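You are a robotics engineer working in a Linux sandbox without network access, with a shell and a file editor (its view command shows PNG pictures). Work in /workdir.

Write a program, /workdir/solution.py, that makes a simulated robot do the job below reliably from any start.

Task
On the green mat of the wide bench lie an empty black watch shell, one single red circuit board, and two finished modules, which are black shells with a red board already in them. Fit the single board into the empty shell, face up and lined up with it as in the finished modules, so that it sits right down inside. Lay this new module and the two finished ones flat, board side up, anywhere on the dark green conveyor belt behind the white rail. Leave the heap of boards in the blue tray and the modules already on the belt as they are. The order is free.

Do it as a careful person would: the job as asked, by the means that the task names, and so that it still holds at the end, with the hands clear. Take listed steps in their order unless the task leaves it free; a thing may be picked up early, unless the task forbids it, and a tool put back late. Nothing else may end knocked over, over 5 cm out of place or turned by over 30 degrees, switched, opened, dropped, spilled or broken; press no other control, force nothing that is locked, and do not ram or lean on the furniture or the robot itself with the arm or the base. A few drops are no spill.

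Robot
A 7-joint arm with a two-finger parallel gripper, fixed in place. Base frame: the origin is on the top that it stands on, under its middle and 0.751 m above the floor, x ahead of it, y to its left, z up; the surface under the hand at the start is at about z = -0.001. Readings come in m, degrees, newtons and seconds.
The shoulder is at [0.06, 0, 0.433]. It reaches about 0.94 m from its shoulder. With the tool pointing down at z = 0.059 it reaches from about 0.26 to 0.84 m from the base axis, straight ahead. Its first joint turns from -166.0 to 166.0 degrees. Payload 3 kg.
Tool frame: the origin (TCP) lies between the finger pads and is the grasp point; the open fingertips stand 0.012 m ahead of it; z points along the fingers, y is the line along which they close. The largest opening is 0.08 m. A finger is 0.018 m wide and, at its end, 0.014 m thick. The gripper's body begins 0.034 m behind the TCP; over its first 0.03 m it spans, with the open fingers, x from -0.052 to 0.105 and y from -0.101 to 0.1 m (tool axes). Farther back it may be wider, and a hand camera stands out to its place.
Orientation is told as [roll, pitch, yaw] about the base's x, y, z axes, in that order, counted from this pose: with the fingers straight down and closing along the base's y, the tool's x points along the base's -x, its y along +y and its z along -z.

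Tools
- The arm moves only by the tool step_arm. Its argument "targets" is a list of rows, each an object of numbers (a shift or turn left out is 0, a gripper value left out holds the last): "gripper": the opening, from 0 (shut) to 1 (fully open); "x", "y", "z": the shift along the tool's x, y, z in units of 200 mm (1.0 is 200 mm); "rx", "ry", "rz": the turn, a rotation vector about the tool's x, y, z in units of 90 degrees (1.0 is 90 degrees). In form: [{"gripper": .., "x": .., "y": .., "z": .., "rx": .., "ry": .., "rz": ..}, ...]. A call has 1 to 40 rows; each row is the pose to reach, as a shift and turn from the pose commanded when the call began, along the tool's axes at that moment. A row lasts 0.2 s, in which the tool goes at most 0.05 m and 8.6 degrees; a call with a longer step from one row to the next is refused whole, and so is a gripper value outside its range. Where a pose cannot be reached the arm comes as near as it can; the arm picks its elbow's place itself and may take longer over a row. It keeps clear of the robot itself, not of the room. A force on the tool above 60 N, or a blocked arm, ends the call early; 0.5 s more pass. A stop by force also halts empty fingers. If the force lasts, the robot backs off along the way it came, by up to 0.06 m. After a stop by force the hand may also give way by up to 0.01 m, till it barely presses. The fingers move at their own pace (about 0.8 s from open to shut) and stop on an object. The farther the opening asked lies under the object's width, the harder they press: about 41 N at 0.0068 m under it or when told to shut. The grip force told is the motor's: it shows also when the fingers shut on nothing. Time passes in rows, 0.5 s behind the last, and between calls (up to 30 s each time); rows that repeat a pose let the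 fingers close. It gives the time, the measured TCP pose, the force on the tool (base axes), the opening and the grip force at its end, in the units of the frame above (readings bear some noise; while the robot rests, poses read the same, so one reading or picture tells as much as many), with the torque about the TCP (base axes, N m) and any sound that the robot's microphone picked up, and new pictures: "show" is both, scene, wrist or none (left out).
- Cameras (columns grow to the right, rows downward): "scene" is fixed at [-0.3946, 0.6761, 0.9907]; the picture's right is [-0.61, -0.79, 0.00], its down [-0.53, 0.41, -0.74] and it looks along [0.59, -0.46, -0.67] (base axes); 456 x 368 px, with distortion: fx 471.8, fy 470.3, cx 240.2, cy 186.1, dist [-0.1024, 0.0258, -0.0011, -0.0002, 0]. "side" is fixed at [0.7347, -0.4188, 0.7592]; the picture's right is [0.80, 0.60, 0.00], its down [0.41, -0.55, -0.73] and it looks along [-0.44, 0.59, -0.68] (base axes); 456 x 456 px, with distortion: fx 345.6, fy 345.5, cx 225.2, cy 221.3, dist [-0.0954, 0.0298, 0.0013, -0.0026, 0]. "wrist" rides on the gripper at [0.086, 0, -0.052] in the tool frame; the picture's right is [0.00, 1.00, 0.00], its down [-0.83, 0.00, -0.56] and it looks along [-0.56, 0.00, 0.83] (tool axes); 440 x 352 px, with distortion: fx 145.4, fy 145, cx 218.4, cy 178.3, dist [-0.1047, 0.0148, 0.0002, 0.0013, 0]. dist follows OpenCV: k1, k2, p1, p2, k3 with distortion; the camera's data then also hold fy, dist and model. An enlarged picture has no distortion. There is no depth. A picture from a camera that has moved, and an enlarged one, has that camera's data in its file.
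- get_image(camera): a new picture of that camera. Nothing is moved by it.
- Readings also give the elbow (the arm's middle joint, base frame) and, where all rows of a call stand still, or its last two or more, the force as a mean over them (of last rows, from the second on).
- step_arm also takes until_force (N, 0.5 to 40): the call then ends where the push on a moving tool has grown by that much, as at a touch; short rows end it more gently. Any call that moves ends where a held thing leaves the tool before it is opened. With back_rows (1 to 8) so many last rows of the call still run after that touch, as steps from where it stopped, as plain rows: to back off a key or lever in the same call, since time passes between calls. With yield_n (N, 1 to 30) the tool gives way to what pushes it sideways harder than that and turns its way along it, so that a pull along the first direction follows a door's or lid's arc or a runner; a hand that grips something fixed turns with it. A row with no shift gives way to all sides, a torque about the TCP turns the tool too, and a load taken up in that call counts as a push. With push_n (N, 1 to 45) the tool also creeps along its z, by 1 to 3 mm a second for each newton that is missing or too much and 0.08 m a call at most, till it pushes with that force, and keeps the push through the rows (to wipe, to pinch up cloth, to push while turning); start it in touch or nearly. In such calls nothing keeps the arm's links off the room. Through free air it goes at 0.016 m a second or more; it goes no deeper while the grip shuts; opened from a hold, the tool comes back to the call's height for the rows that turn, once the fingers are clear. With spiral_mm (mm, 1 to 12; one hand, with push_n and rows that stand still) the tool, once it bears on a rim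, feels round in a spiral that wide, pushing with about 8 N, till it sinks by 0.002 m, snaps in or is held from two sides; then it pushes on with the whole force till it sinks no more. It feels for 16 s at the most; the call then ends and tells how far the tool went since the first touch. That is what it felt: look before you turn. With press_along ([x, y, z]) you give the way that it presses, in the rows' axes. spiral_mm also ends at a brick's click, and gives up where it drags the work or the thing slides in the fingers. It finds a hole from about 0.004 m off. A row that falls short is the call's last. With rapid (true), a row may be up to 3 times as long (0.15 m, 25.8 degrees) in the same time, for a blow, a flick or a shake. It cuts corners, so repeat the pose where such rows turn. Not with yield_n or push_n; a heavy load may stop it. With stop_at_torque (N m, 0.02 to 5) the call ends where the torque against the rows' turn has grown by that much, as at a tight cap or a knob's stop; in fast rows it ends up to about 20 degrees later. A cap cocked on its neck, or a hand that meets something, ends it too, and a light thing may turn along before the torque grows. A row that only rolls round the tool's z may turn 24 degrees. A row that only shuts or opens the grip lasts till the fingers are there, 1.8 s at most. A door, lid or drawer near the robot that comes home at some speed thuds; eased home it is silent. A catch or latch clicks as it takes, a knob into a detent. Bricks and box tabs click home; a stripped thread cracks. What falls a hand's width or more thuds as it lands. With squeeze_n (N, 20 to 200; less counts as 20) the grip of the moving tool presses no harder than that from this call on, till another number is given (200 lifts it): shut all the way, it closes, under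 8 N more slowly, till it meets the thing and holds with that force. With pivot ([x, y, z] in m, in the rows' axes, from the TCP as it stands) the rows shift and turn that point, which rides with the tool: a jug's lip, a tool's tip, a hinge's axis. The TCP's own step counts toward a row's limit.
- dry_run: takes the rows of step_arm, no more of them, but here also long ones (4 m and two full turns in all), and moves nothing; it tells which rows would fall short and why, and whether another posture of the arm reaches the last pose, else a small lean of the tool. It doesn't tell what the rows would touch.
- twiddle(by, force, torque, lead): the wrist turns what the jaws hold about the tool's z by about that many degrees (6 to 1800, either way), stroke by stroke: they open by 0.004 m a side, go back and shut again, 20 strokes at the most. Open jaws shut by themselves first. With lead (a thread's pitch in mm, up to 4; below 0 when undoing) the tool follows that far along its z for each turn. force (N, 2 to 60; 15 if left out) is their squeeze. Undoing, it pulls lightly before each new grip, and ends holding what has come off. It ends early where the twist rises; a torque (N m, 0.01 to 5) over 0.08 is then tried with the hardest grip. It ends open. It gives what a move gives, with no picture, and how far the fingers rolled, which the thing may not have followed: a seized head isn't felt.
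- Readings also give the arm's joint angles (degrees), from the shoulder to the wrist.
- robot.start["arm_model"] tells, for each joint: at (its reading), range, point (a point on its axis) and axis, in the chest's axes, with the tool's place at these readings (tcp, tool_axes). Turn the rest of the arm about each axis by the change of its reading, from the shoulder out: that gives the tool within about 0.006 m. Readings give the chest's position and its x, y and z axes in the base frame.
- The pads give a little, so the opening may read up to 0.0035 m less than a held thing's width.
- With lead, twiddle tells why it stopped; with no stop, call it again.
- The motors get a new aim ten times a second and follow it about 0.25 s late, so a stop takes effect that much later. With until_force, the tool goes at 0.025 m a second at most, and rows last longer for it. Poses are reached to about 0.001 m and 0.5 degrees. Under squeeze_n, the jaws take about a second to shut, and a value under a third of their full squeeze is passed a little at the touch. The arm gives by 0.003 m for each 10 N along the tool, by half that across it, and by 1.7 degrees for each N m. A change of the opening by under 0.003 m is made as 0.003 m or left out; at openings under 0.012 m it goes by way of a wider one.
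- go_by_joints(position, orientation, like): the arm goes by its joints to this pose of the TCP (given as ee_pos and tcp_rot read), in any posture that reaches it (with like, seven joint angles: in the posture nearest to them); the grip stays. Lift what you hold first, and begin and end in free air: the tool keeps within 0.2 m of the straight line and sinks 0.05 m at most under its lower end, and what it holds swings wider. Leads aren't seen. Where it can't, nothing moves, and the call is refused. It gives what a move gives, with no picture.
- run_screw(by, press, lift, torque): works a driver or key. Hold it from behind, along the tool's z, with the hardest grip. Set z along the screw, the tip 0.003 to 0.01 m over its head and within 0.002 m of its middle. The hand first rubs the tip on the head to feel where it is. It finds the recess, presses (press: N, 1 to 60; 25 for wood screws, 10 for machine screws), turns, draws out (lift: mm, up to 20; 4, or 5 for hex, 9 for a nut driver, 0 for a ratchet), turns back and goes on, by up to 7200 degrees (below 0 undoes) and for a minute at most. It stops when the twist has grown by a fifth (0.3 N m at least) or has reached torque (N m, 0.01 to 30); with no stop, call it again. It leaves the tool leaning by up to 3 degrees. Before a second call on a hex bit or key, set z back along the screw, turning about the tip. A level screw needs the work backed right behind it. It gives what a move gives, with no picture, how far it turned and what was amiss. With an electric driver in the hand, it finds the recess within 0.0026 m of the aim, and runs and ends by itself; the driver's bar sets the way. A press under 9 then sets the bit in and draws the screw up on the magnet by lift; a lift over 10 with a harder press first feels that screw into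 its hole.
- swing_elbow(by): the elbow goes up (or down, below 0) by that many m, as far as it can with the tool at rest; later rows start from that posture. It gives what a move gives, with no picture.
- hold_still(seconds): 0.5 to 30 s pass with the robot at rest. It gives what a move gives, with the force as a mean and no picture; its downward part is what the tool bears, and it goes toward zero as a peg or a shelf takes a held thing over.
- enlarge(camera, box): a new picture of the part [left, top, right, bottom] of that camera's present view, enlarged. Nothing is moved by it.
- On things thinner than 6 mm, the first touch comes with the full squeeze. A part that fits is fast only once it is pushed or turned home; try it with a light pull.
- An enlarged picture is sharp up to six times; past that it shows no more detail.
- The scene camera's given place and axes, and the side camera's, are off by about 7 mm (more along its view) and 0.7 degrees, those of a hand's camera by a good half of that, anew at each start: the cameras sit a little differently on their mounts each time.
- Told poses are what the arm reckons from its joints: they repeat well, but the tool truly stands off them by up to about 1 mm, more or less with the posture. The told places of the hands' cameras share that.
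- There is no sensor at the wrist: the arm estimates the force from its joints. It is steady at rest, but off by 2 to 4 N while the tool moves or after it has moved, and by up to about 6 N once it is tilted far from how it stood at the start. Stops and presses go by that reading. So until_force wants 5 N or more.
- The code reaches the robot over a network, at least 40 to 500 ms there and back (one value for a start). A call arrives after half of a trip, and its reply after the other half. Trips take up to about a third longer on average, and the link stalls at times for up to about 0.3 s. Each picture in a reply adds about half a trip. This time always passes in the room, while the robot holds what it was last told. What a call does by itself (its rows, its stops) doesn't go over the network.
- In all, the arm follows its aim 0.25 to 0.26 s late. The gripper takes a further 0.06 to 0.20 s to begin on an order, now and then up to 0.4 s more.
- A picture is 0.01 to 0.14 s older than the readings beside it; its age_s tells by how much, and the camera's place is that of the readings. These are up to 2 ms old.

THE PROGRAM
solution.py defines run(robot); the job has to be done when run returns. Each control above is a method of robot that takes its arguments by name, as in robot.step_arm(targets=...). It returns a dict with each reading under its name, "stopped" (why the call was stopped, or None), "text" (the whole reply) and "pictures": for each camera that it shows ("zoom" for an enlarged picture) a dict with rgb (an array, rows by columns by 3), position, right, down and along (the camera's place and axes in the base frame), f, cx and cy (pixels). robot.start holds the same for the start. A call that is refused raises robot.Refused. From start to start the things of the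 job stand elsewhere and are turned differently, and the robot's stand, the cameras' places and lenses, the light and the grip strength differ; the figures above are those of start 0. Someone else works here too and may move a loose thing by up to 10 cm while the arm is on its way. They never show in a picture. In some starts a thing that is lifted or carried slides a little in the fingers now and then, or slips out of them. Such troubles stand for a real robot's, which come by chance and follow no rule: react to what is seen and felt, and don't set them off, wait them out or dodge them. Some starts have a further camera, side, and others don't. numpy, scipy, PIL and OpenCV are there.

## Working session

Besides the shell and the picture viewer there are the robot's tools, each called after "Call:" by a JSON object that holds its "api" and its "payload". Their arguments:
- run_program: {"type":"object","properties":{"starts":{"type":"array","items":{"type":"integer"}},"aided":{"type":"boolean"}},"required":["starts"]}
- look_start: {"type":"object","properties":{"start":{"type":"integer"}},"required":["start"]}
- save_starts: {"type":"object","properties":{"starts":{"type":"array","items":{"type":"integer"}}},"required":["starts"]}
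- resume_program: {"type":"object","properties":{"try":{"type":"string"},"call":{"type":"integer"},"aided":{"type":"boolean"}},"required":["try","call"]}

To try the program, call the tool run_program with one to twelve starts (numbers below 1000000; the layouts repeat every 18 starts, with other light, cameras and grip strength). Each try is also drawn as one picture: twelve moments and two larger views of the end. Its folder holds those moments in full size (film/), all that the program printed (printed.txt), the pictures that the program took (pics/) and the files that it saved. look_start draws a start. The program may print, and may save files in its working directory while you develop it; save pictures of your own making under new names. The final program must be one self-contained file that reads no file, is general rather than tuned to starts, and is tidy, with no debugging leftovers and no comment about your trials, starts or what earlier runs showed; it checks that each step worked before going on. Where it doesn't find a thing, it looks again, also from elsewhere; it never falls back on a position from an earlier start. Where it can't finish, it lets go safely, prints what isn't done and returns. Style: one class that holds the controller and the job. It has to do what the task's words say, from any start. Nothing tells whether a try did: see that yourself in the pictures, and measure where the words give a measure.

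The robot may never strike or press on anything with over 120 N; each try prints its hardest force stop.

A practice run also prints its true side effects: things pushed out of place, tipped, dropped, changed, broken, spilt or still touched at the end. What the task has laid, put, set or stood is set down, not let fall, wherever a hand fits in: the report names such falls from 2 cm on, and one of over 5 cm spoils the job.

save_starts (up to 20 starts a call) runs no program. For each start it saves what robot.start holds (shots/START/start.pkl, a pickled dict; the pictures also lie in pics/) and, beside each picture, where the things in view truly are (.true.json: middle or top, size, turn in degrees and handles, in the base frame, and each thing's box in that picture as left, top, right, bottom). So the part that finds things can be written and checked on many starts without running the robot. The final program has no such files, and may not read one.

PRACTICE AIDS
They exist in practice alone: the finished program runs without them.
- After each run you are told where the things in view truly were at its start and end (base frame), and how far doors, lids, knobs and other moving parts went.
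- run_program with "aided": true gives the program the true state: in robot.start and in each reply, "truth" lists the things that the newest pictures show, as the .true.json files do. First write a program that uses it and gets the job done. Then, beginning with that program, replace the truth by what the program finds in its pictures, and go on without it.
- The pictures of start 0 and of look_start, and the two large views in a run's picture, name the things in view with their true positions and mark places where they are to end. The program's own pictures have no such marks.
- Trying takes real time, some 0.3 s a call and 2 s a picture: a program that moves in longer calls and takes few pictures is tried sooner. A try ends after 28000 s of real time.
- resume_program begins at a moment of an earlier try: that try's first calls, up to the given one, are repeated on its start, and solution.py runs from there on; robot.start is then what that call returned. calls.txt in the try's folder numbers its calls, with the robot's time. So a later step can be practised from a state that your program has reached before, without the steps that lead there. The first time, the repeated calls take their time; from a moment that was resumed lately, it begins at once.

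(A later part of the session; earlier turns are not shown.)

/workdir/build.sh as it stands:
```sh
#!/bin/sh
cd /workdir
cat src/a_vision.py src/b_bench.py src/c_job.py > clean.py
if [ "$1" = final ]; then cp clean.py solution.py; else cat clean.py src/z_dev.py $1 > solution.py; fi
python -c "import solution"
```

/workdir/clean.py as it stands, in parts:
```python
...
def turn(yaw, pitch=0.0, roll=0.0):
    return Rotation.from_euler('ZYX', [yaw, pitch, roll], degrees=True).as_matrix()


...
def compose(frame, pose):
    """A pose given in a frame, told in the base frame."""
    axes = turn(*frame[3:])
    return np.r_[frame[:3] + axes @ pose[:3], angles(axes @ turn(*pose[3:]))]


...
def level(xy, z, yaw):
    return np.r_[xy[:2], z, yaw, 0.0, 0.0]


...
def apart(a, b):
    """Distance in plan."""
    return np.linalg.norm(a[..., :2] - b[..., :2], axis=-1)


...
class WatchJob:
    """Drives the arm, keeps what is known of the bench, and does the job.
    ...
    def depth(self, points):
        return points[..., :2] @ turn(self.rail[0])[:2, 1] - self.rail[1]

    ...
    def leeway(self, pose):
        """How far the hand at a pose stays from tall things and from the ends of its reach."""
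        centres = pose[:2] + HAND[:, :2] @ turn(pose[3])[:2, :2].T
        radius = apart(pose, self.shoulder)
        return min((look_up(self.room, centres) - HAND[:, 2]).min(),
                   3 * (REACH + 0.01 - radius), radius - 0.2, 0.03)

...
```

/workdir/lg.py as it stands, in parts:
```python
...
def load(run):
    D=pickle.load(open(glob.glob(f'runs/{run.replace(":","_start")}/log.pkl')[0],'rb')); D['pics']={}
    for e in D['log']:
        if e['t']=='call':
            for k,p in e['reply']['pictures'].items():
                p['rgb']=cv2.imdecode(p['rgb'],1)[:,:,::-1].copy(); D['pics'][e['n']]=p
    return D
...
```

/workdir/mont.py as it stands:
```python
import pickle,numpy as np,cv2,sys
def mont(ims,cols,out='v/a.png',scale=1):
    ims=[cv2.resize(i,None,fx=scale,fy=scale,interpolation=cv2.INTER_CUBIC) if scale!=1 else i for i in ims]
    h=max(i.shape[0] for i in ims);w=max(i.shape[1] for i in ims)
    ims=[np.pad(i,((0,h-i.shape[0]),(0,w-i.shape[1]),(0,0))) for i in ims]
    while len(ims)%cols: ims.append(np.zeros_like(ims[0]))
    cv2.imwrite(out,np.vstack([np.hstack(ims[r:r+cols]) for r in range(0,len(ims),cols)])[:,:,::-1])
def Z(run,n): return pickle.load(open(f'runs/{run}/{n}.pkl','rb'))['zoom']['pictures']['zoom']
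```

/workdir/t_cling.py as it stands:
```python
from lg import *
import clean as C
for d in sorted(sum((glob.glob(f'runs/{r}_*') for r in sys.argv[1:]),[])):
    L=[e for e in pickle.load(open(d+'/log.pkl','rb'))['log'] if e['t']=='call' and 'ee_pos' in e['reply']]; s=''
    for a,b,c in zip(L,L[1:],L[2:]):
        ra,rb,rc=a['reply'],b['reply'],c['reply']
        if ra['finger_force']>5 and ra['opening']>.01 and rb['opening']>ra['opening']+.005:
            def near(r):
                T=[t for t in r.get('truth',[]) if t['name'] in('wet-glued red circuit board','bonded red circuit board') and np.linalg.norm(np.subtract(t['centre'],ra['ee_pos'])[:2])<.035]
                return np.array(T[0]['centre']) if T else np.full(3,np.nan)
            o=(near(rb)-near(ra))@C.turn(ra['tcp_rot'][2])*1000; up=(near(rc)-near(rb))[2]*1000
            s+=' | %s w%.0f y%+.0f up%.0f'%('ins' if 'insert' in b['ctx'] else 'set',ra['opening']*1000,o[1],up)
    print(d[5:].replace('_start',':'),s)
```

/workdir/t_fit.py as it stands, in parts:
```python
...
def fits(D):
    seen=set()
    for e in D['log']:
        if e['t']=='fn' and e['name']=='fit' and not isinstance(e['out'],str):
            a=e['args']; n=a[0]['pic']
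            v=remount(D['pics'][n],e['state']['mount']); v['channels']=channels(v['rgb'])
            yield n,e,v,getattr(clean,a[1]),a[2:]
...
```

Call:
{"api": "run_program", "payload": {"starts": [117,85,120,100,105,108], "aided": true}}

```text
start 117: the program ran to its end; ended at 318 s after 197 calls; force stops 0; side effects: none; picture: runs/041_start117/film.png
truly, at the start (base frame, m): wet-glued red circuit board middle [0.311, -0.396, -0.003], turned 179.0 degrees; work shell top [0.469, -0.512, -0.003], turned 163.0 degrees; black watch shell middle [0.469, -0.512, -0.003], turned 163.0 degrees; green conveyor belt middle [0.365, -0.785, -0.046], turned 179.0 degrees; wet-glued watch module middle [0.478, -0.378, -0.003], turned 165.0 degrees; cured watch module middle [0.29, -0.158, -0.003], turned -169.0 degrees; heaped red circuit board middle [0.702, -0.254, 0.044], turned 170.0 degrees; heaped red circuit board middle [0.726, -0.243, 0.065], turned -167.0 degrees; heaped red circuit board middle [0.697, -0.269, 0.06], turned 161.0 degrees; heaped red circuit board middle [0.72, -0.25, 0.042], turned 115.0 degrees; heaped red circuit board middle [0.721, -0.272, 0.071], turned -130.0 degrees; heaped red circuit board middle [0.712, -0.271, 0.07], turned -122.0 degrees; heaped red circuit board middle [0.734, -0.264, 0.055], turned -34.0 degrees; heaped red circuit board middle [0.779, -0.243, 0.05], turned 84.0 degrees; heaped red circuit board middle [0.722, -0.279, 0.046], turned -67.0 degrees; heaped red circuit board middle [0.742, -0.264, 0.045], turned -88.0 degrees
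truly, at the end (base frame, m): wet-glued red circuit board middle [0.389, -0.654, -0.005], turned -2.0 degrees; work shell top [0.376, -0.661, -0.007], turned 0.0 degrees; black watch shell middle [0.376, -0.661, -0.007], turned 0.0 degrees; green conveyor belt middle [0.365, -0.785, -0.046], turned 179.0 degrees; wet-glued watch module middle [0.275, -0.658, -0.007], turned -2.0 degrees; cured watch module middle [0.204, -0.672, -0.007], turned 88.0 degrees; black watch module middle [0.347, -0.644, 0.403], turned 171.0 degrees; fitted red circuit board middle [0.334, -0.65, 0.403], turned 171.0 degrees; fitted red circuit board middle [0.272, -0.627, 0.401], turned 166.0 degrees; black watch module middle [0.384, -0.655, 0.399], turned -100.0 degrees; black watch module middle [0.284, -0.638, 0.399], turned 166.0 degrees; red circuit board middle [0.393, -0.66, 0.422], turned 22.0 degrees; red circuit board middle [0.333, -0.652, 0.426], turned -32.0 degrees; fitted red circuit board middle [0.388, -0.667, 0.41], turned -100.0 degrees; black watch module middle [0.344, -0.678, 0.406], turned 174.0 degrees; fitted red circuit board middle [0.329, -0.673, 0.404], turned 174.0 degrees
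truly, parts that move: press lever turns from 0 (shut) to 88 (open) degrees: -0 at the start, -0 to -0 on the way, -0 at the end; slide table of the press slides from 0 (shut) to 75 (open) mm: 0 at the start, 0 to 0 on the way, 0 at the end; ram of the press slides from 0 (shut) to 41 (open) mm: 0 at the start, 0 to 0 on the way, 0 at the end
wall 352 cpu 23

start 85: the program ran to its end; ended at 308 s after 192 calls; force stops 0; side effects: none; picture: runs/041_start85/film.png
truly, at the start (base frame, m): wet-glued red circuit board middle [0.506, -0.039, -0.002], turned -132.0 degrees; work shell top [0.673, 0.001, -0.002], turned 137.0 degrees; black watch shell middle [0.673, 0.001, -0.001], turned 137.0 degrees; green conveyor belt middle [0.837, -0.25, -0.045], turned -132.0 degrees; wet-glued watch module middle [0.6, 0.1, -0.001], turned -146.0 degrees; cured watch module middle [0.311, 0.099, -0.001], turned -120.0 degrees; wet-glued red circuit board middle [0.593, 0.087, 0.001], turned -146.0 degrees; bonded red circuit board middle [0.311, 0.084, 0.001], turned -120.0 degrees; ram of the press middle [0.199, -0.069, 0.15], slid to 0.0 (shut 0.0, open 0.041); press lever middle [0.203, -0.12, 0.256], turned to -0.0 degrees (shut 0.0, open 88.0); heaped red circuit board middle [0.715, 0.284, 0.079], turned -75.0 degrees; heaped red circuit board middle [0.66, 0.338, 0.061], turned -150.0 degrees; heaped red circuit board middle [0.723, 0.296, 0.083], turned 30.0 degrees; heaped red circuit board middle [0.678, 0.354, 0.072], turned -80.0 degrees; heaped red circuit board middle [0.651, 0.351, 0.046], turned -140.0 degrees; heaped red circuit board middle [0.671, 0.348, 0.072], turned -72.0 degrees
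truly, at the end (base frame, m): wet-glued red circuit board middle [0.775, -0.14, -0.003], turned 137.0 degrees; work shell top [0.79, -0.144, -0.006], turned 138.0 degrees; black watch shell middle [0.79, -0.144, -0.005], turned 138.0 degrees; green conveyor belt middle [0.837, -0.25, -0.045], turned -132.0 degrees; wet-glued watch module middle [0.743, -0.196, -0.005], turned 137.0 degrees; cured watch module middle [0.663, -0.259, -0.005], turned 48.0 degrees; black watch module middle [0.719, -0.172, 0.404], turned -139.0 degrees; fitted red circuit board middle [0.715, -0.186, 0.405], turned -139.0 degrees; fitted red circuit board middle [0.657, -0.218, 0.402], turned -144.0 degrees; black watch module middle [0.75, -0.151, 0.401], turned -51.0 degrees; black watch module middle [0.673, -0.216, 0.401], turned -144.0 degrees; red circuit board middle [0.76, -0.147, 0.423], turned 71.0 degrees; red circuit board middle [0.715, -0.188, 0.428], turned 18.0 degrees; fitted red circuit board middle [0.763, -0.155, 0.411], turned -51.0 degrees; black watch module middle [0.742, -0.196, 0.408], turned -136.0 degrees; black watch module middle [0.749, -0.192, 0.421], turned -89.0 degrees
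truly, parts that move: ram of the press slides from 0 (shut) to 41 (open) mm: 0 at the start, 0 to 0 on the way, 0 at the end; press lever turns from 0 (shut) to 88 (open) degrees: -0 at the start, -0 to -0 on the way, -0 at the end; slide table of the press slides from 0 (shut) to 75 (open) mm: 0 at the start, 0 to 0 on the way, 0 at the end
wall 343 cpu 24

start 120: the program ran to its end; ended at 315 s after 176 calls; force stops 0; side effects: none; picture: runs/041_start120/film.png
truly, at the start (base frame, m): wet-glued red circuit board middle [0.452, -0.391, 0.0], turned -83.0 degrees; work shell top [0.54, -0.242, 0.0], turned 63.0 degrees; black watch shell middle [0.54, -0.242, 0.0], turned 63.0 degrees; green conveyor belt middle [0.829, -0.285, -0.043], turned -83.0 degrees; wet-glued watch module middle [0.41, -0.229, 0.0], turned -97.0 degrees; cured watch module middle [0.219, -0.445, 0.0], turned -71.0 degrees; ram of the press middle [0.27, -0.64, 0.152], slid to 0.0 (shut 0.0, open 0.041); bonded red circuit board middle [0.23, -0.455, 0.003], turned -71.0 degrees; press lever middle [0.311, -0.672, 0.258], turned to -0.0 degrees (shut 0.0, open 88.0); slide table of the press middle [0.257, -0.642, 0.019], slid to 0.0 (shut 0.0, open 0.075); wet-glued red circuit board middle [0.416, -0.243, 0.003], turned -97.0 degrees
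truly, at the end (base frame, m): wet-glued red circuit board middle [0.698, -0.279, -0.001], turned 96.0 degrees; work shell top [0.707, -0.291, -0.004], turned 96.0 degrees; black watch shell middle [0.707, -0.291, -0.004], turned 96.0 degrees; green conveyor belt middle [0.829, -0.285, -0.043], turned -83.0 degrees; wet-glued watch module middle [0.682, -0.173, -0.004], turned -84.0 degrees; cured watch module middle [0.671, -0.073, -0.004], turned -84.0 degrees; black watch module middle [0.693, -0.321, 0.406], turned -91.0 degrees; fitted red circuit board middle [0.701, -0.333, 0.406], turned -91.0 degrees; fitted red circuit board middle [0.686, -0.398, 0.404], turned -96.0 degrees; black watch module middle [0.698, -0.284, 0.402], turned -2.0 degrees; black watch module middle [0.695, -0.385, 0.402], turned -96.0 degrees; red circuit board middle [0.701, -0.274, 0.425], turned 120.0 degrees; red circuit board middle [0.702, -0.335, 0.429], turned 66.0 degrees; fitted red circuit board middle [0.709, -0.277, 0.413], turned -2.0 degrees; black watch module middle [0.726, -0.32, 0.409], turned -88.0 degrees; fitted red circuit board middle [0.723, -0.335, 0.408], turned -88.0 degrees
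truly, parts that move: ram of the press slides from 0 (shut) to 41 (open) mm: 0 at the start, 0 to 0 on the way, 0 at the end; press lever turns from 0 (shut) to 88 (open) degrees: -0 at the start, -0 to -0 on the way, -0 at the end; slide table of the press slides from 0 (shut) to 75 (open) mm: 0 at the start, 0 to 0 on the way, 0 at the end
wall 391 cpu 23

start 100: the program ran to its end; ended at 309 s after 212 calls; force stops 0; side effects: none; picture: runs/041_start100/film.png
truly, at the start (base frame, m): wet-glued red circuit board middle [0.414, 0.325, 0.001], turned -91.0 degrees; work shell top [0.533, 0.427, 0.001], turned -105.0 degrees; black watch shell middle [0.533, 0.427, 0.002], turned -105.0 degrees; green conveyor belt middle [0.802, 0.382, -0.042], turned -91.0 degrees; wet-glued watch module middle [0.394, 0.491, 0.002], turned -105.0 degrees; cured watch module middle [0.176, 0.301, 0.002], turned -79.0 degrees; press lever middle [0.238, 0.064, 0.259], turned to -0.0 degrees (shut 0.0, open 88.0); ram of the press middle [0.201, 0.101, 0.153], slid to 0.0 (shut 0.0, open 0.041); wet-glued red circuit board middle [0.398, 0.477, 0.004], turned -105.0 degrees; bonded red circuit board middle [0.186, 0.29, 0.004], turned -79.0 degrees; fitted red circuit board middle [0.645, 0.288, 0.405], turned -103.0 degrees; black watch module middle [0.656, 0.3, 0.403], turned -103.0 degrees; black watch module middle [0.662, 0.363, 0.407], turned -98.0 degrees; fitted red circuit board middle [0.668, 0.35, 0.408], turned -98.0 degrees; black watch module middle [0.672, 0.4, 0.404], turned -10.0 degrees; red circuit board middle [0.677, 0.409, 0.426], turned 112.0 degrees
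truly, at the end (base frame, m): wet-glued red circuit board middle [0.673, 0.393, 0.0], turned 89.0 degrees; work shell top [0.681, 0.38, -0.003], turned 90.0 degrees; black watch shell middle [0.681, 0.38, -0.002], turned 90.0 degrees; green conveyor belt middle [0.802, 0.382, -0.042], turned -91.0 degrees; wet-glued watch module middle [0.696, 0.311, -0.002], turned 179.0 degrees; cured watch module middle [0.67, 0.231, -0.002], turned -1.0 degrees; black watch module middle [0.662, 0.363, 0.407], turned -98.0 degrees; fitted red circuit board middle [0.668, 0.35, 0.408], turned -98.0 degrees; fitted red circuit board middle [0.645, 0.288, 0.405], turned -103.0 degrees; black watch module middle [0.656, 0.3, 0.403], turned -103.0 degrees; black watch module middle [0.672, 0.4, 0.404], turned -10.0 degrees; red circuit board middle [0.677, 0.409, 0.426], turned 112.0 degrees; red circuit board middle [0.67, 0.349, 0.43], turned 59.0 degrees; black watch module middle [0.695, 0.36, 0.41], turned -95.0 degrees; fitted red circuit board middle [0.691, 0.345, 0.409], turned -95.0 degrees; fitted red circuit board middle [0.688, 0.29, 0.41], turned -133.0 degrees
truly, parts that move: press lever turns from 0 (shut) to 88 (open) degrees: -0 at the start, -0 to -0 on the way, -0 at the end; ram of the press slides from 0 (shut) to 41 (open) mm: 0 at the start, 0 to 0 on the way, 0 at the end; slide table of the press slides from 0 (shut) to 75 (open) mm: 0 at the start, 0 to 0 on the way, 0 at the end
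wall 351 cpu 25

start 105: the program ran to its end; ended at 316 s after 205 calls; force stops 0; side effects: none; picture: runs/041_start105/film.png
truly, at the start (base frame, m): wet-glued red circuit board middle [0.414, 0.311, -0.001], turned -91.0 degrees; work shell top [0.526, 0.434, -0.001], turned -156.0 degrees; black watch shell middle [0.526, 0.434, -0.001], turned -156.0 degrees; green conveyor belt middle [0.802, 0.368, -0.044], turned -91.0 degrees; wet-glued watch module middle [0.394, 0.478, -0.001], turned -105.0 degrees; cured watch module middle [0.176, 0.288, -0.001], turned -79.0 degrees; press lever middle [0.237, 0.051, 0.257], turned to -0.0 degrees (shut 0.0, open 88.0); ram of the press middle [0.2, 0.088, 0.151], slid to 0.0 (shut 0.0, open 0.041); bonded red circuit board middle [0.186, 0.277, 0.002], turned -79.0 degrees; wet-glued red circuit board middle [0.397, 0.463, 0.002], turned -105.0 degrees; slide table of the press middle [0.188, 0.088, 0.018], slid to 0.0 (shut 0.0, open 0.075); fitted red circuit board middle [0.644, 0.274, 0.403], turned -103.0 degrees; black watch module middle [0.655, 0.286, 0.401], turned -103.0 degrees; fitted red circuit board middle [0.668, 0.336, 0.405], turned -98.0 degrees; black watch module middle [0.661, 0.349, 0.405], turned -98.0 degrees; fitted red circuit board middle [0.687, 0.276, 0.408], turned -133.0 degrees
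truly, at the end (base frame, m): wet-glued red circuit board middle [0.68, 0.37, -0.002], turned 179.0 degrees; work shell top [0.693, 0.377, -0.005], turned 178.0 degrees; black watch shell middle [0.693, 0.377, -0.005], turned 178.0 degrees; green conveyor belt middle [0.802, 0.368, -0.044], turned -91.0 degrees; wet-glued watch module middle [0.692, 0.307, -0.005], turned 179.0 degrees; cured watch module middle [0.668, 0.238, -0.005], turned -1.0 degrees; black watch module middle [0.661, 0.349, 0.405], turned -98.0 degrees; fitted red circuit board middle [0.668, 0.336, 0.405], turned -98.0 degrees; fitted red circuit board middle [0.644, 0.274, 0.403], turned -103.0 degrees; black watch module middle [0.671, 0.386, 0.401], turned -10.0 degrees; black watch module middle [0.655, 0.286, 0.401], turned -103.0 degrees; red circuit board middle [0.676, 0.395, 0.424], turned 112.0 degrees; red circuit board middle [0.669, 0.335, 0.428], turned 59.0 degrees; fitted red circuit board middle [0.684, 0.391, 0.412], turned -10.0 degrees; black watch module middle [0.695, 0.346, 0.408], turned -96.0 degrees; fitted red circuit board middle [0.69, 0.331, 0.407], turned -96.0 degrees
truly, parts that move: press lever turns from 0 (shut) to 88 (open) degrees: -0 at the start, -0 to -0 on the way, -0 at the end; ram of the press slides from 0 (shut) to 41 (open) mm: 0 at the start, 0 to 0 on the way, 0 at the end; slide table of the press slides from 0 (shut) to 75 (open) mm: 0 at the start, 0 to 0 on the way, 0 at the end
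wall 357 cpu 25

start 108: the program ran to its end; ended at 258 s after 194 calls; force stops 0; side effects: none; picture: runs/041_start108/film.png
truly, at the start (base frame, m): wet-glued red circuit board middle [0.467, 0.102, 0.003], turned -50.0 degrees; work shell top [0.442, 0.3, 0.003], turned 87.0 degrees; black watch shell middle [0.442, 0.3, 0.004], turned 87.0 degrees; green conveyor belt middle [0.723, 0.4, -0.04], turned -50.0 degrees; wet-glued watch module middle [0.343, 0.215, 0.004], turned -64.0 degrees; cured watch module middle [0.303, -0.071, 0.004], turned -38.0 degrees; ram of the press middle [0.453, -0.206, 0.155], slid to 0.0 (shut 0.0, open 0.041); press lever middle [0.505, -0.209, 0.261], turned to -0.0 degrees (shut 0.0, open 88.0); slide table of the press middle [0.443, -0.214, 0.022], slid to 0.0 (shut 0.0, open 0.075); bonded red circuit board middle [0.318, -0.073, 0.006], turned -38.0 degrees; probe clamp of the tester middle [0.658, -0.406, 0.135], turned to 105.0 degrees (shut 0.0, open 105.0); wet-glued red circuit board middle [0.355, 0.206, 0.006], turned -64.0 degrees
truly, at the end (base frame, m): wet-glued red circuit board middle [0.596, 0.354, 0.002], turned 131.0 degrees; work shell top [0.61, 0.349, -0.001], turned 130.0 degrees; black watch shell middle [0.61, 0.349, 0.0], turned 130.0 degrees; green conveyor belt middle [0.723, 0.4, -0.04], turned -50.0 degrees; wet-glued watch module middle [0.656, 0.285, 0.0], turned -50.0 degrees; cured watch module middle [0.552, 0.418, 0.0], turned 131.0 degrees; black watch module middle [0.629, 0.294, 0.409], turned -57.0 degrees; black watch module middle [0.613, 0.328, 0.406], turned 31.0 degrees; fitted red circuit board middle [0.642, 0.288, 0.41], turned -57.0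 degrees; fitted red circuit board middle [0.666, 0.226, 0.407], turned -62.0 degrees; black watch module middle [0.666, 0.242, 0.406], turned -62.0 degrees; red circuit board middle [0.644, 0.288, 0.433], turned 100.0 degrees; light blue tray middle [0.536, 0.438, 0.423], turned -62.0 degrees; red circuit board middle [0.674, 0.322, 0.446], turned 130.0 degrees; black watch module middle [0.71, 0.233, 0.424], turned -32.0 degrees; small light blue tray middle [0.551, 0.451, 0.429], turned -60.0 degrees
truly, parts that move: ram of the press slides from 0 (shut) to 41 (open) mm: 0 at the start, 0 to 0 on the way, 0 at the end; press lever turns from 0 (shut) to 88 (open) degrees: -0 at the start, -0 to -0 on the way, -0 at the end; slide table of the press slides from 0 (shut) to 75 (open) mm: 0 at the start, 0 to 0 on the way, 0 at the end; probe clamp of the tester turns from 0 (shut) to 105 (open) degrees: 105 at the start, 105 to 105 on the way, 105 at the end; lid of the hard case turns from 0 (shut) to 150 (open) degrees: -0 at the start, -0 to -0 on the way, -0 at the end
wall 342 cpu 26
```

```bash
cd /workdir && python t_cling.py 041; cat > t_leave.py <<'EOF'
from lg import *
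import clean as C
for d in sorted(sum((glob.glob(f'runs/{r}_*') for r in sys.argv[1:]),[])):
    L=pickle.load(open(d+'/log.pkl','rb'))['log']; s=''; fits=[]
    for e in L:
        if e['t']=='fn' and 'leave_behind' in e['ctx']:
            if e['name']=='fit': fits.append(e['out'][1])
            if e['name']=='board_at':
                ly=e['args'][0]; o=e['out']
                s+='\n    %s %s %s'%(e['ctx'][1], np.round(fits,2), None if o is None else (np.round((C.compose(o,C.BATTERY)-C.compose(ly,C.BATTERY))[:3]*1000,1), np.round(o[4:],1))); fits=[]
    print(d[5:],s)
EOF
python t_leave.py 041; cat runs/041*/printed.txt
```

```text
041:100  | ins w16 y+0 up0 | set w16 y+0 up0 | set w16 y-0 up0 | set w32 y+0 up0 | set w16 y+0 up0
041:105  | ins w16 y+0 up0 | set w16 y+0 up0 | set w16 y+0 up0 | set w32 y+0 up0 | set w16 y+0 up0
041:108  | ins w16 y+1 up0 | set w16 y+1 up0 | set w16 y+5 up0 | set w16 y+0 up0
041:117  | ins w16 y+0 up0 | set w16 y+0 up0 | set w16 y+0 up0 | set w32 y+0 up0 | set w16 y+1 up0
041:120  | ins w16 y+1 up0 | set w16 y+0 up0 | set w16 y+0 up0 | set w16 y+0 up0
041:85  | ins w16 y-1 up0 | set w16 y+0 up0 | set w16 y+0 up0 | set w32 y+0 up0 | set w16 y+0 up0
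041_start100 
    complete [0.88 0.88 0.4  0.4 ] (array([ 0.9,  0.6, -0.9]), array([0.9, 0.3]))
    deliver [0.86 0.86 0.43 0.49] (array([ 1. , -0.8, -0. ]), array([0.8, 0.3]))
    deliver [0.84 0.84 0.37 0.46] (array([-0.3, -0.2, -1.1]), array([0.8, 0.3]))
    deliver [0.78 0.78 0.34 0.78] (array([ 0.6, -1.2,  0.1]), array([0.6, 0.2]))
    deliver [0.87 0.87 0.44 0.47] (array([-0.2, -0.1, -0.2]), array([0.8, 0.2]))
041_start105 
    complete [0.87 0.87 0.43 0.31] (array([-0.1, -0.1, -0.1]), array([0.3, 0.5]))
    deliver [0.83 0.84 0.39 0.47] (array([-0. ,  0.5,  0.6]), array([0.3, 0.6]))
    deliver [0.83 0.83 0.37 0.45] (array([ 0.1, -0.1,  0.6]), array([0.3, 0.7]))
    deliver [0.77 0.77 0.09 0.28] (array([-0.5, -0.1,  1.2]), array([0. , 0.2]))
    deliver [0.86 0.86 0.4  0.48] (array([-0. , -0.2, -0.1]), array([0.3, 0.5]))
041_start108 
    complete [0.86 0.86 0.34 0.42] (array([ 0.3, -0. ,  0.3]), array([0.4, 0. ]))
    deliver [0.83 0.83 0.23 0.45] (array([-0.3, -0.3,  0.4]), array([ 0.4, -0. ]))
    deliver [0.4  0.85 0.27 0.32] (array([ 2.6,  3.2, -0.4]), array([0.1, 0.3]))
    deliver [0.83 0.83 0.33 0.38] (array([-0.1, -0.2, -0.4]), array([ 0.4, -0. ]))
041_start117 
    complete [0.85 0.85 0.35 0.12] (array([ 0.3,  0.1, -0.8]), array([1.1, 0.5]))
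    deliver [0.85 0.85 0.46 0.44] (array([ 0. ,  0. , -0.5]), array([0.9, 0.3]))
    deliver [0.85 0.85 0.39 0.45] (array([-0.4, -0.1, -0.4]), array([1. , 0.2]))
    deliver [0.76 0.76 0.17 0.32] (array([-0. ,  0.6, -0.3]), array([0.8, 0.4]))
    deliver [0.84 0.84 0.33 0.45] (array([-1. ,  0.2, -0.5]), array([1.2, 0.2]))
041_start120 
    complete [0.87 0.87 0.47 0.55] (array([0.6, 0. , 0. ]), array([0.8, 0.2]))
    deliver [0.85 0.85 0.39 0.52] (array([1.1, 0.1, 0.3]), array([0.8, 0.3]))
    deliver [0.87 0.87 0.13 0.51] (array([ 0. ,  0.1, -0.5]), array([0.7, 0. ]))
    deliver [0.86 0.86 0.41 0.49] (array([0.1, 0.6, 0. ]), array([0.7, 0.1]))
041_start85 
    complete [0.86 0.86 0.41 0.42] (array([ 0.2,  0.1, -0.3]), array([1. , 0.5]))
    deliver [0.83 0.83 0.43 0.43] (array([-0.1, -0.1, -0.3]), array([0.8, 0.4]))
    deliver [0.86 0.86 0.16 0.44] (array([ 0.4, -0.1,  0.1]), array([0.9, 0.3]))
    deliver [0.77 0.77 0.38 0.39] (array([-0.2, -0.7,  0. ]), array([0.8, 0.3]))
    deliver [0.84 0.84 0.41 0.35] (array([-0.4, -0.1, -0.1]), array([0.9, 0.6]))
wall 351 cpu 25
wall 357 cpu 25
wall 342 cpu 26
wall 352 cpu 23
wall 391 cpu 23
wall 343 cpu 24
```

```bash
cd /workdir && ls -la extra.py && cat extra.py; cat src/b_bench.py; grep -h Trouble runs/0[2-4]*/printed.txt | sort | uniq -c | sort -rn
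```

```text
-rw-r--r-- 1 agent agent 475 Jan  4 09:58 extra.py


def run(robot):
    robot.start['arm_model'] = {'point': [[0.06, 0, 0]]}
    job = WatchJob(robot)
    job.mat = -0.009
    job.rise()
    job.line(level(job.tool, 0.05, 44))
    job.jaws(0)
    job.rail = (-46.5, 0.611)
    for depth in (-0.05, -0.012, 0.012, 0.05):
        job.line(level(job.on_bench(job.along(np.array([0.52, 0.467])), depth), 0.05, 44))
        job.feel_down(-0.02)
        print(depth, job.tool[2] - TIPS)
        job.line(at_height(job.tool, 0.05))


# ---------------------------------------------------------------- finding the bench

CELL = 0.004                                # the maps' grid, square about the base
TICKS = np.arange(-1.0, 1.0, CELL)
RAIL_BAND = 0.034                           # the rail and its blurred edges, to either side


def level_grid(yaw, xs, ys, z):
    """Points of a level plane, rows along the yaw's x axis."""
    return np.stack([*np.meshgrid(xs, ys), np.full((len(ys), len(xs)), z)], -1) @ turn(yaw).T


def find_rail(views, z, yaws, distances):
    """The white band with the mat before it and the darker belt behind it.

    Gives its direction (the belt is to its left), its distance from the base and the length seen.
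    """
    along, side = np.arange(-1.2, 1.2, 0.015), round(0.036 / (distances[1] - distances[0]))
    length = np.zeros((len(yaws), len(distances)))
    for view in views:
        r, g, b = np.moveaxis(view['scenery'], -1, 0)
        tones = np.dstack([np.log(np.minimum(r, b) + 15), np.log(g + 15), (g - r) / (g + 15)])
        for k, yaw in enumerate(yaws):
            plan = sample(view, tones, level_grid(yaw, along, distances, z))
            near, band, far = plan[:-2 * side], plan[side:-side], plan[2 * side:]
            lighter = np.minimum(band[..., 0] - near[..., 0], band[..., 0] - far[..., 0])
            vote = (np.clip(lighter / 1.2, 0, 1) * (band[..., 2] < 0.2) * (near[..., 2] > 0.15)
                    * (far[..., 2] > 0.15) * np.clip((near[..., 1] - far[..., 1]) / 0.2, 0, 1))
            length[k, side:-side] += np.nansum(vote, axis=1) * 0.015
    length = ndimage.uniform_filter1d(length, side | 1, axis=1)
    k, j = np.unravel_index(length.argmax(), length.shape)
    return yaws[k], distances[j], length[k, j]


def disc(radius):
    return cv2.getStructuringElement(cv2.MORPH_ELLIPSE, (2 * round(radius / CELL) + 1,) * 2)


def bulk(mask, radius, area):
    """Those patches of a map that are wide enough for a disc and larger than an area."""
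    wide = cv2.morphologyEx(mask.astype(np.uint8), cv2.MORPH_OPEN, disc(radius))
    _, labels, stats, _ = cv2.connectedComponentsWithStats(wide)
    return (labels > 0) & (stats[labels, cv2.CC_STAT_AREA] * CELL ** 2 > area)


def distance_from(mask):
    return ndimage.distance_transform_edt(~mask) * CELL


def look_up(chart, points):
    """A map's values at points."""
    i, j = np.moveaxis(np.round((points[..., :2] - TICKS[0]) / CELL).astype(int), -1, 0)
    return chart[np.clip(j, 0, len(TICKS) - 1), np.clip(i, 0, len(TICKS) - 1)]


def covered_ground(view, grid, depth):
    """Maps of where the view shows something on the mat, rail or belt, and of all that it shows."""
    plan = sample(view, view['scenery'], grid)
    seen = np.isfinite(plan[..., 0])
    red, green, _ = cv2.split(cv2.GaussianBlur(np.log(np.nan_to_num(plan) + 15), (3, 3), 0.7))
    smooth = cv2.morphologyEx(green, cv2.MORPH_GRADIENT, disc(0.008)) < 0.22
    mat = bulk(seen & smooth & (green - red > 0.06) & (depth < 0), 0.016, 0.03)
    reddish = cv2.dilate((red - green > 0.3).astype(np.uint8), disc(0.008)) > 0
    covered = ((depth < -RAIL_BAND) & ~mat) | ((depth > RAIL_BAND) & (green - red < 0.25)) | reddish
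    return covered & seen, seen


# ---------------------------------------------------------------- the arm's links

def arm_frames(model, joints):
    """Each joint's point and axis, and the tool's place and axes, in the chest's frame."""
    spin, shift, points, axes = np.eye(3), np.zeros(3), [], []
    for point, axis, change in zip(model['point'], model['axis'], np.radians(joints - model['at'])):
        points.append(spin @ point + shift)
        axes.append(spin @ axis)
        swing = cv2.Rodrigues(axes[-1] * change)[0]
        spin, shift = swing @ spin, swing @ (shift - points[-1]) + points[-1]
    return points, axes, spin @ model['tcp'] + shift, spin @ np.transpose(model['tool_axes'])


def solve_joints(model, joints, place, axes, roll):
    """Joint angles near the given ones for a tool pose and, as far as can be, a forearm roll."""
    def errors(q):
        _, _, tool, tool_axes = arm_frames(model, q)
        return np.r_[(tool - place) / MM, 200 * (tool_axes - axes).ravel(), 0.02 * (q[4] - roll)]

    low, high = np.transpose(model['range']) + [[6], [-6]]
    guess = np.clip(joints, low + 1, high - 1)
    result = least_squares(errors, guess, bounds=(low, high), max_nfev=60)
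    return result.x if np.abs(result.fun[:-1]).max() < 2 else None


def forearm_balls(model, joints):
    """Centres and radii of balls that cover the wrist (the first two) and the forearm."""
    points, axes, _, _ = arm_frames(model, joints)
    up, aside, radius = np.transpose([(0, -0.01, 0.055), (0, 0.08, 0.055), (0.1, 0.08, 0.035),
                                      (0.14, 0.075, 0.035), (0.18, 0.07, 0.035),
                                      (0.21, 0, 0.06), (0.27, 0, 0.06)])
    return points[5] - np.outer(up, axes[4]) + np.outer(aside, axes[5]), radius
     22 Trouble: a part slipped out of the fingers.
     14 Trouble: a board has come up without its shell.
     13 Trouble: a part is missing.
      8 Trouble: a pose is out of reach.
      2 Trouble: the module is not seen lying flat on the belt.
      1 Trouble: the part is not in the hand as it should be.
      1 Trouble: the board is not in its shell.
```

```bash
cd /workdir && cat > x2.py <<'EOF'

_cal = WatchJob.calibrate
def _calibrate(self, part):
    key = int(round(abs(self.robot.start['ee_pos'][1]) * 1e4 + abs(self.robot.start['ee_pos'][0]) * 1e4))
    first = not hasattr(self, '_faked'); self._faked = True
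    kind = ['shell', 'board', 'shell', 'module'][key % 4]
    def fake():
        for p in self.parts:
            if p.kind == kind:
                best = max(range(0, 360, 30), key=lambda a: min([0.06, self.leeway(level(p.pose[:2] + .085 * turn(a)[:2, 0], 0, 0)) + .03, -0.02-self.depth(p.pose[:2] + .085 * turn(a)[:2, 0])] + [apart(p.pose[:2] + .085 * turn(a)[:2, 0], q.pose) for q in self.parts]) + 1e-6 * ((a * 7 + key) % 360))
                p.pose = p.pose + np.r_[.085 * turn(best)[:, 0], 25, 0, 0]
                print('faked', kind, best); break
    if first and kind == 'board': fake()
    _cal(self, part)
    if first and kind != 'board': fake()
WatchJob.calibrate = _calibrate
EOF
./build.sh x2.py; python - <<'EOF'
import pickle
for s in range(0,30):
    r=pickle.load(open(f'/workdir/shots/{s}/start.pkl','rb'))
    key = int(round(abs(r['ee_pos'][1]) * 1e4 + abs(r['ee_pos'][0]) * 1e4))
    print(s,['shell', 'board', 'shell', 'module'][key % 4],end='; ')
EOF
```

```text
0 module; 1 board; 2 board; 3 board; 4 shell; 5 shell; 6 board; 7 shell; 8 module; 9 board; 10 module; 11 board; 12 shell; 13 module; 14 board; 15 shell; 16 shell; 17 shell; 18 shell; 19 shell; 20 shell; 21 board; 22 module; 23 module; 24 module; 25 board; 26 shell; 27 board; 28 shell; 29 shell; 
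```

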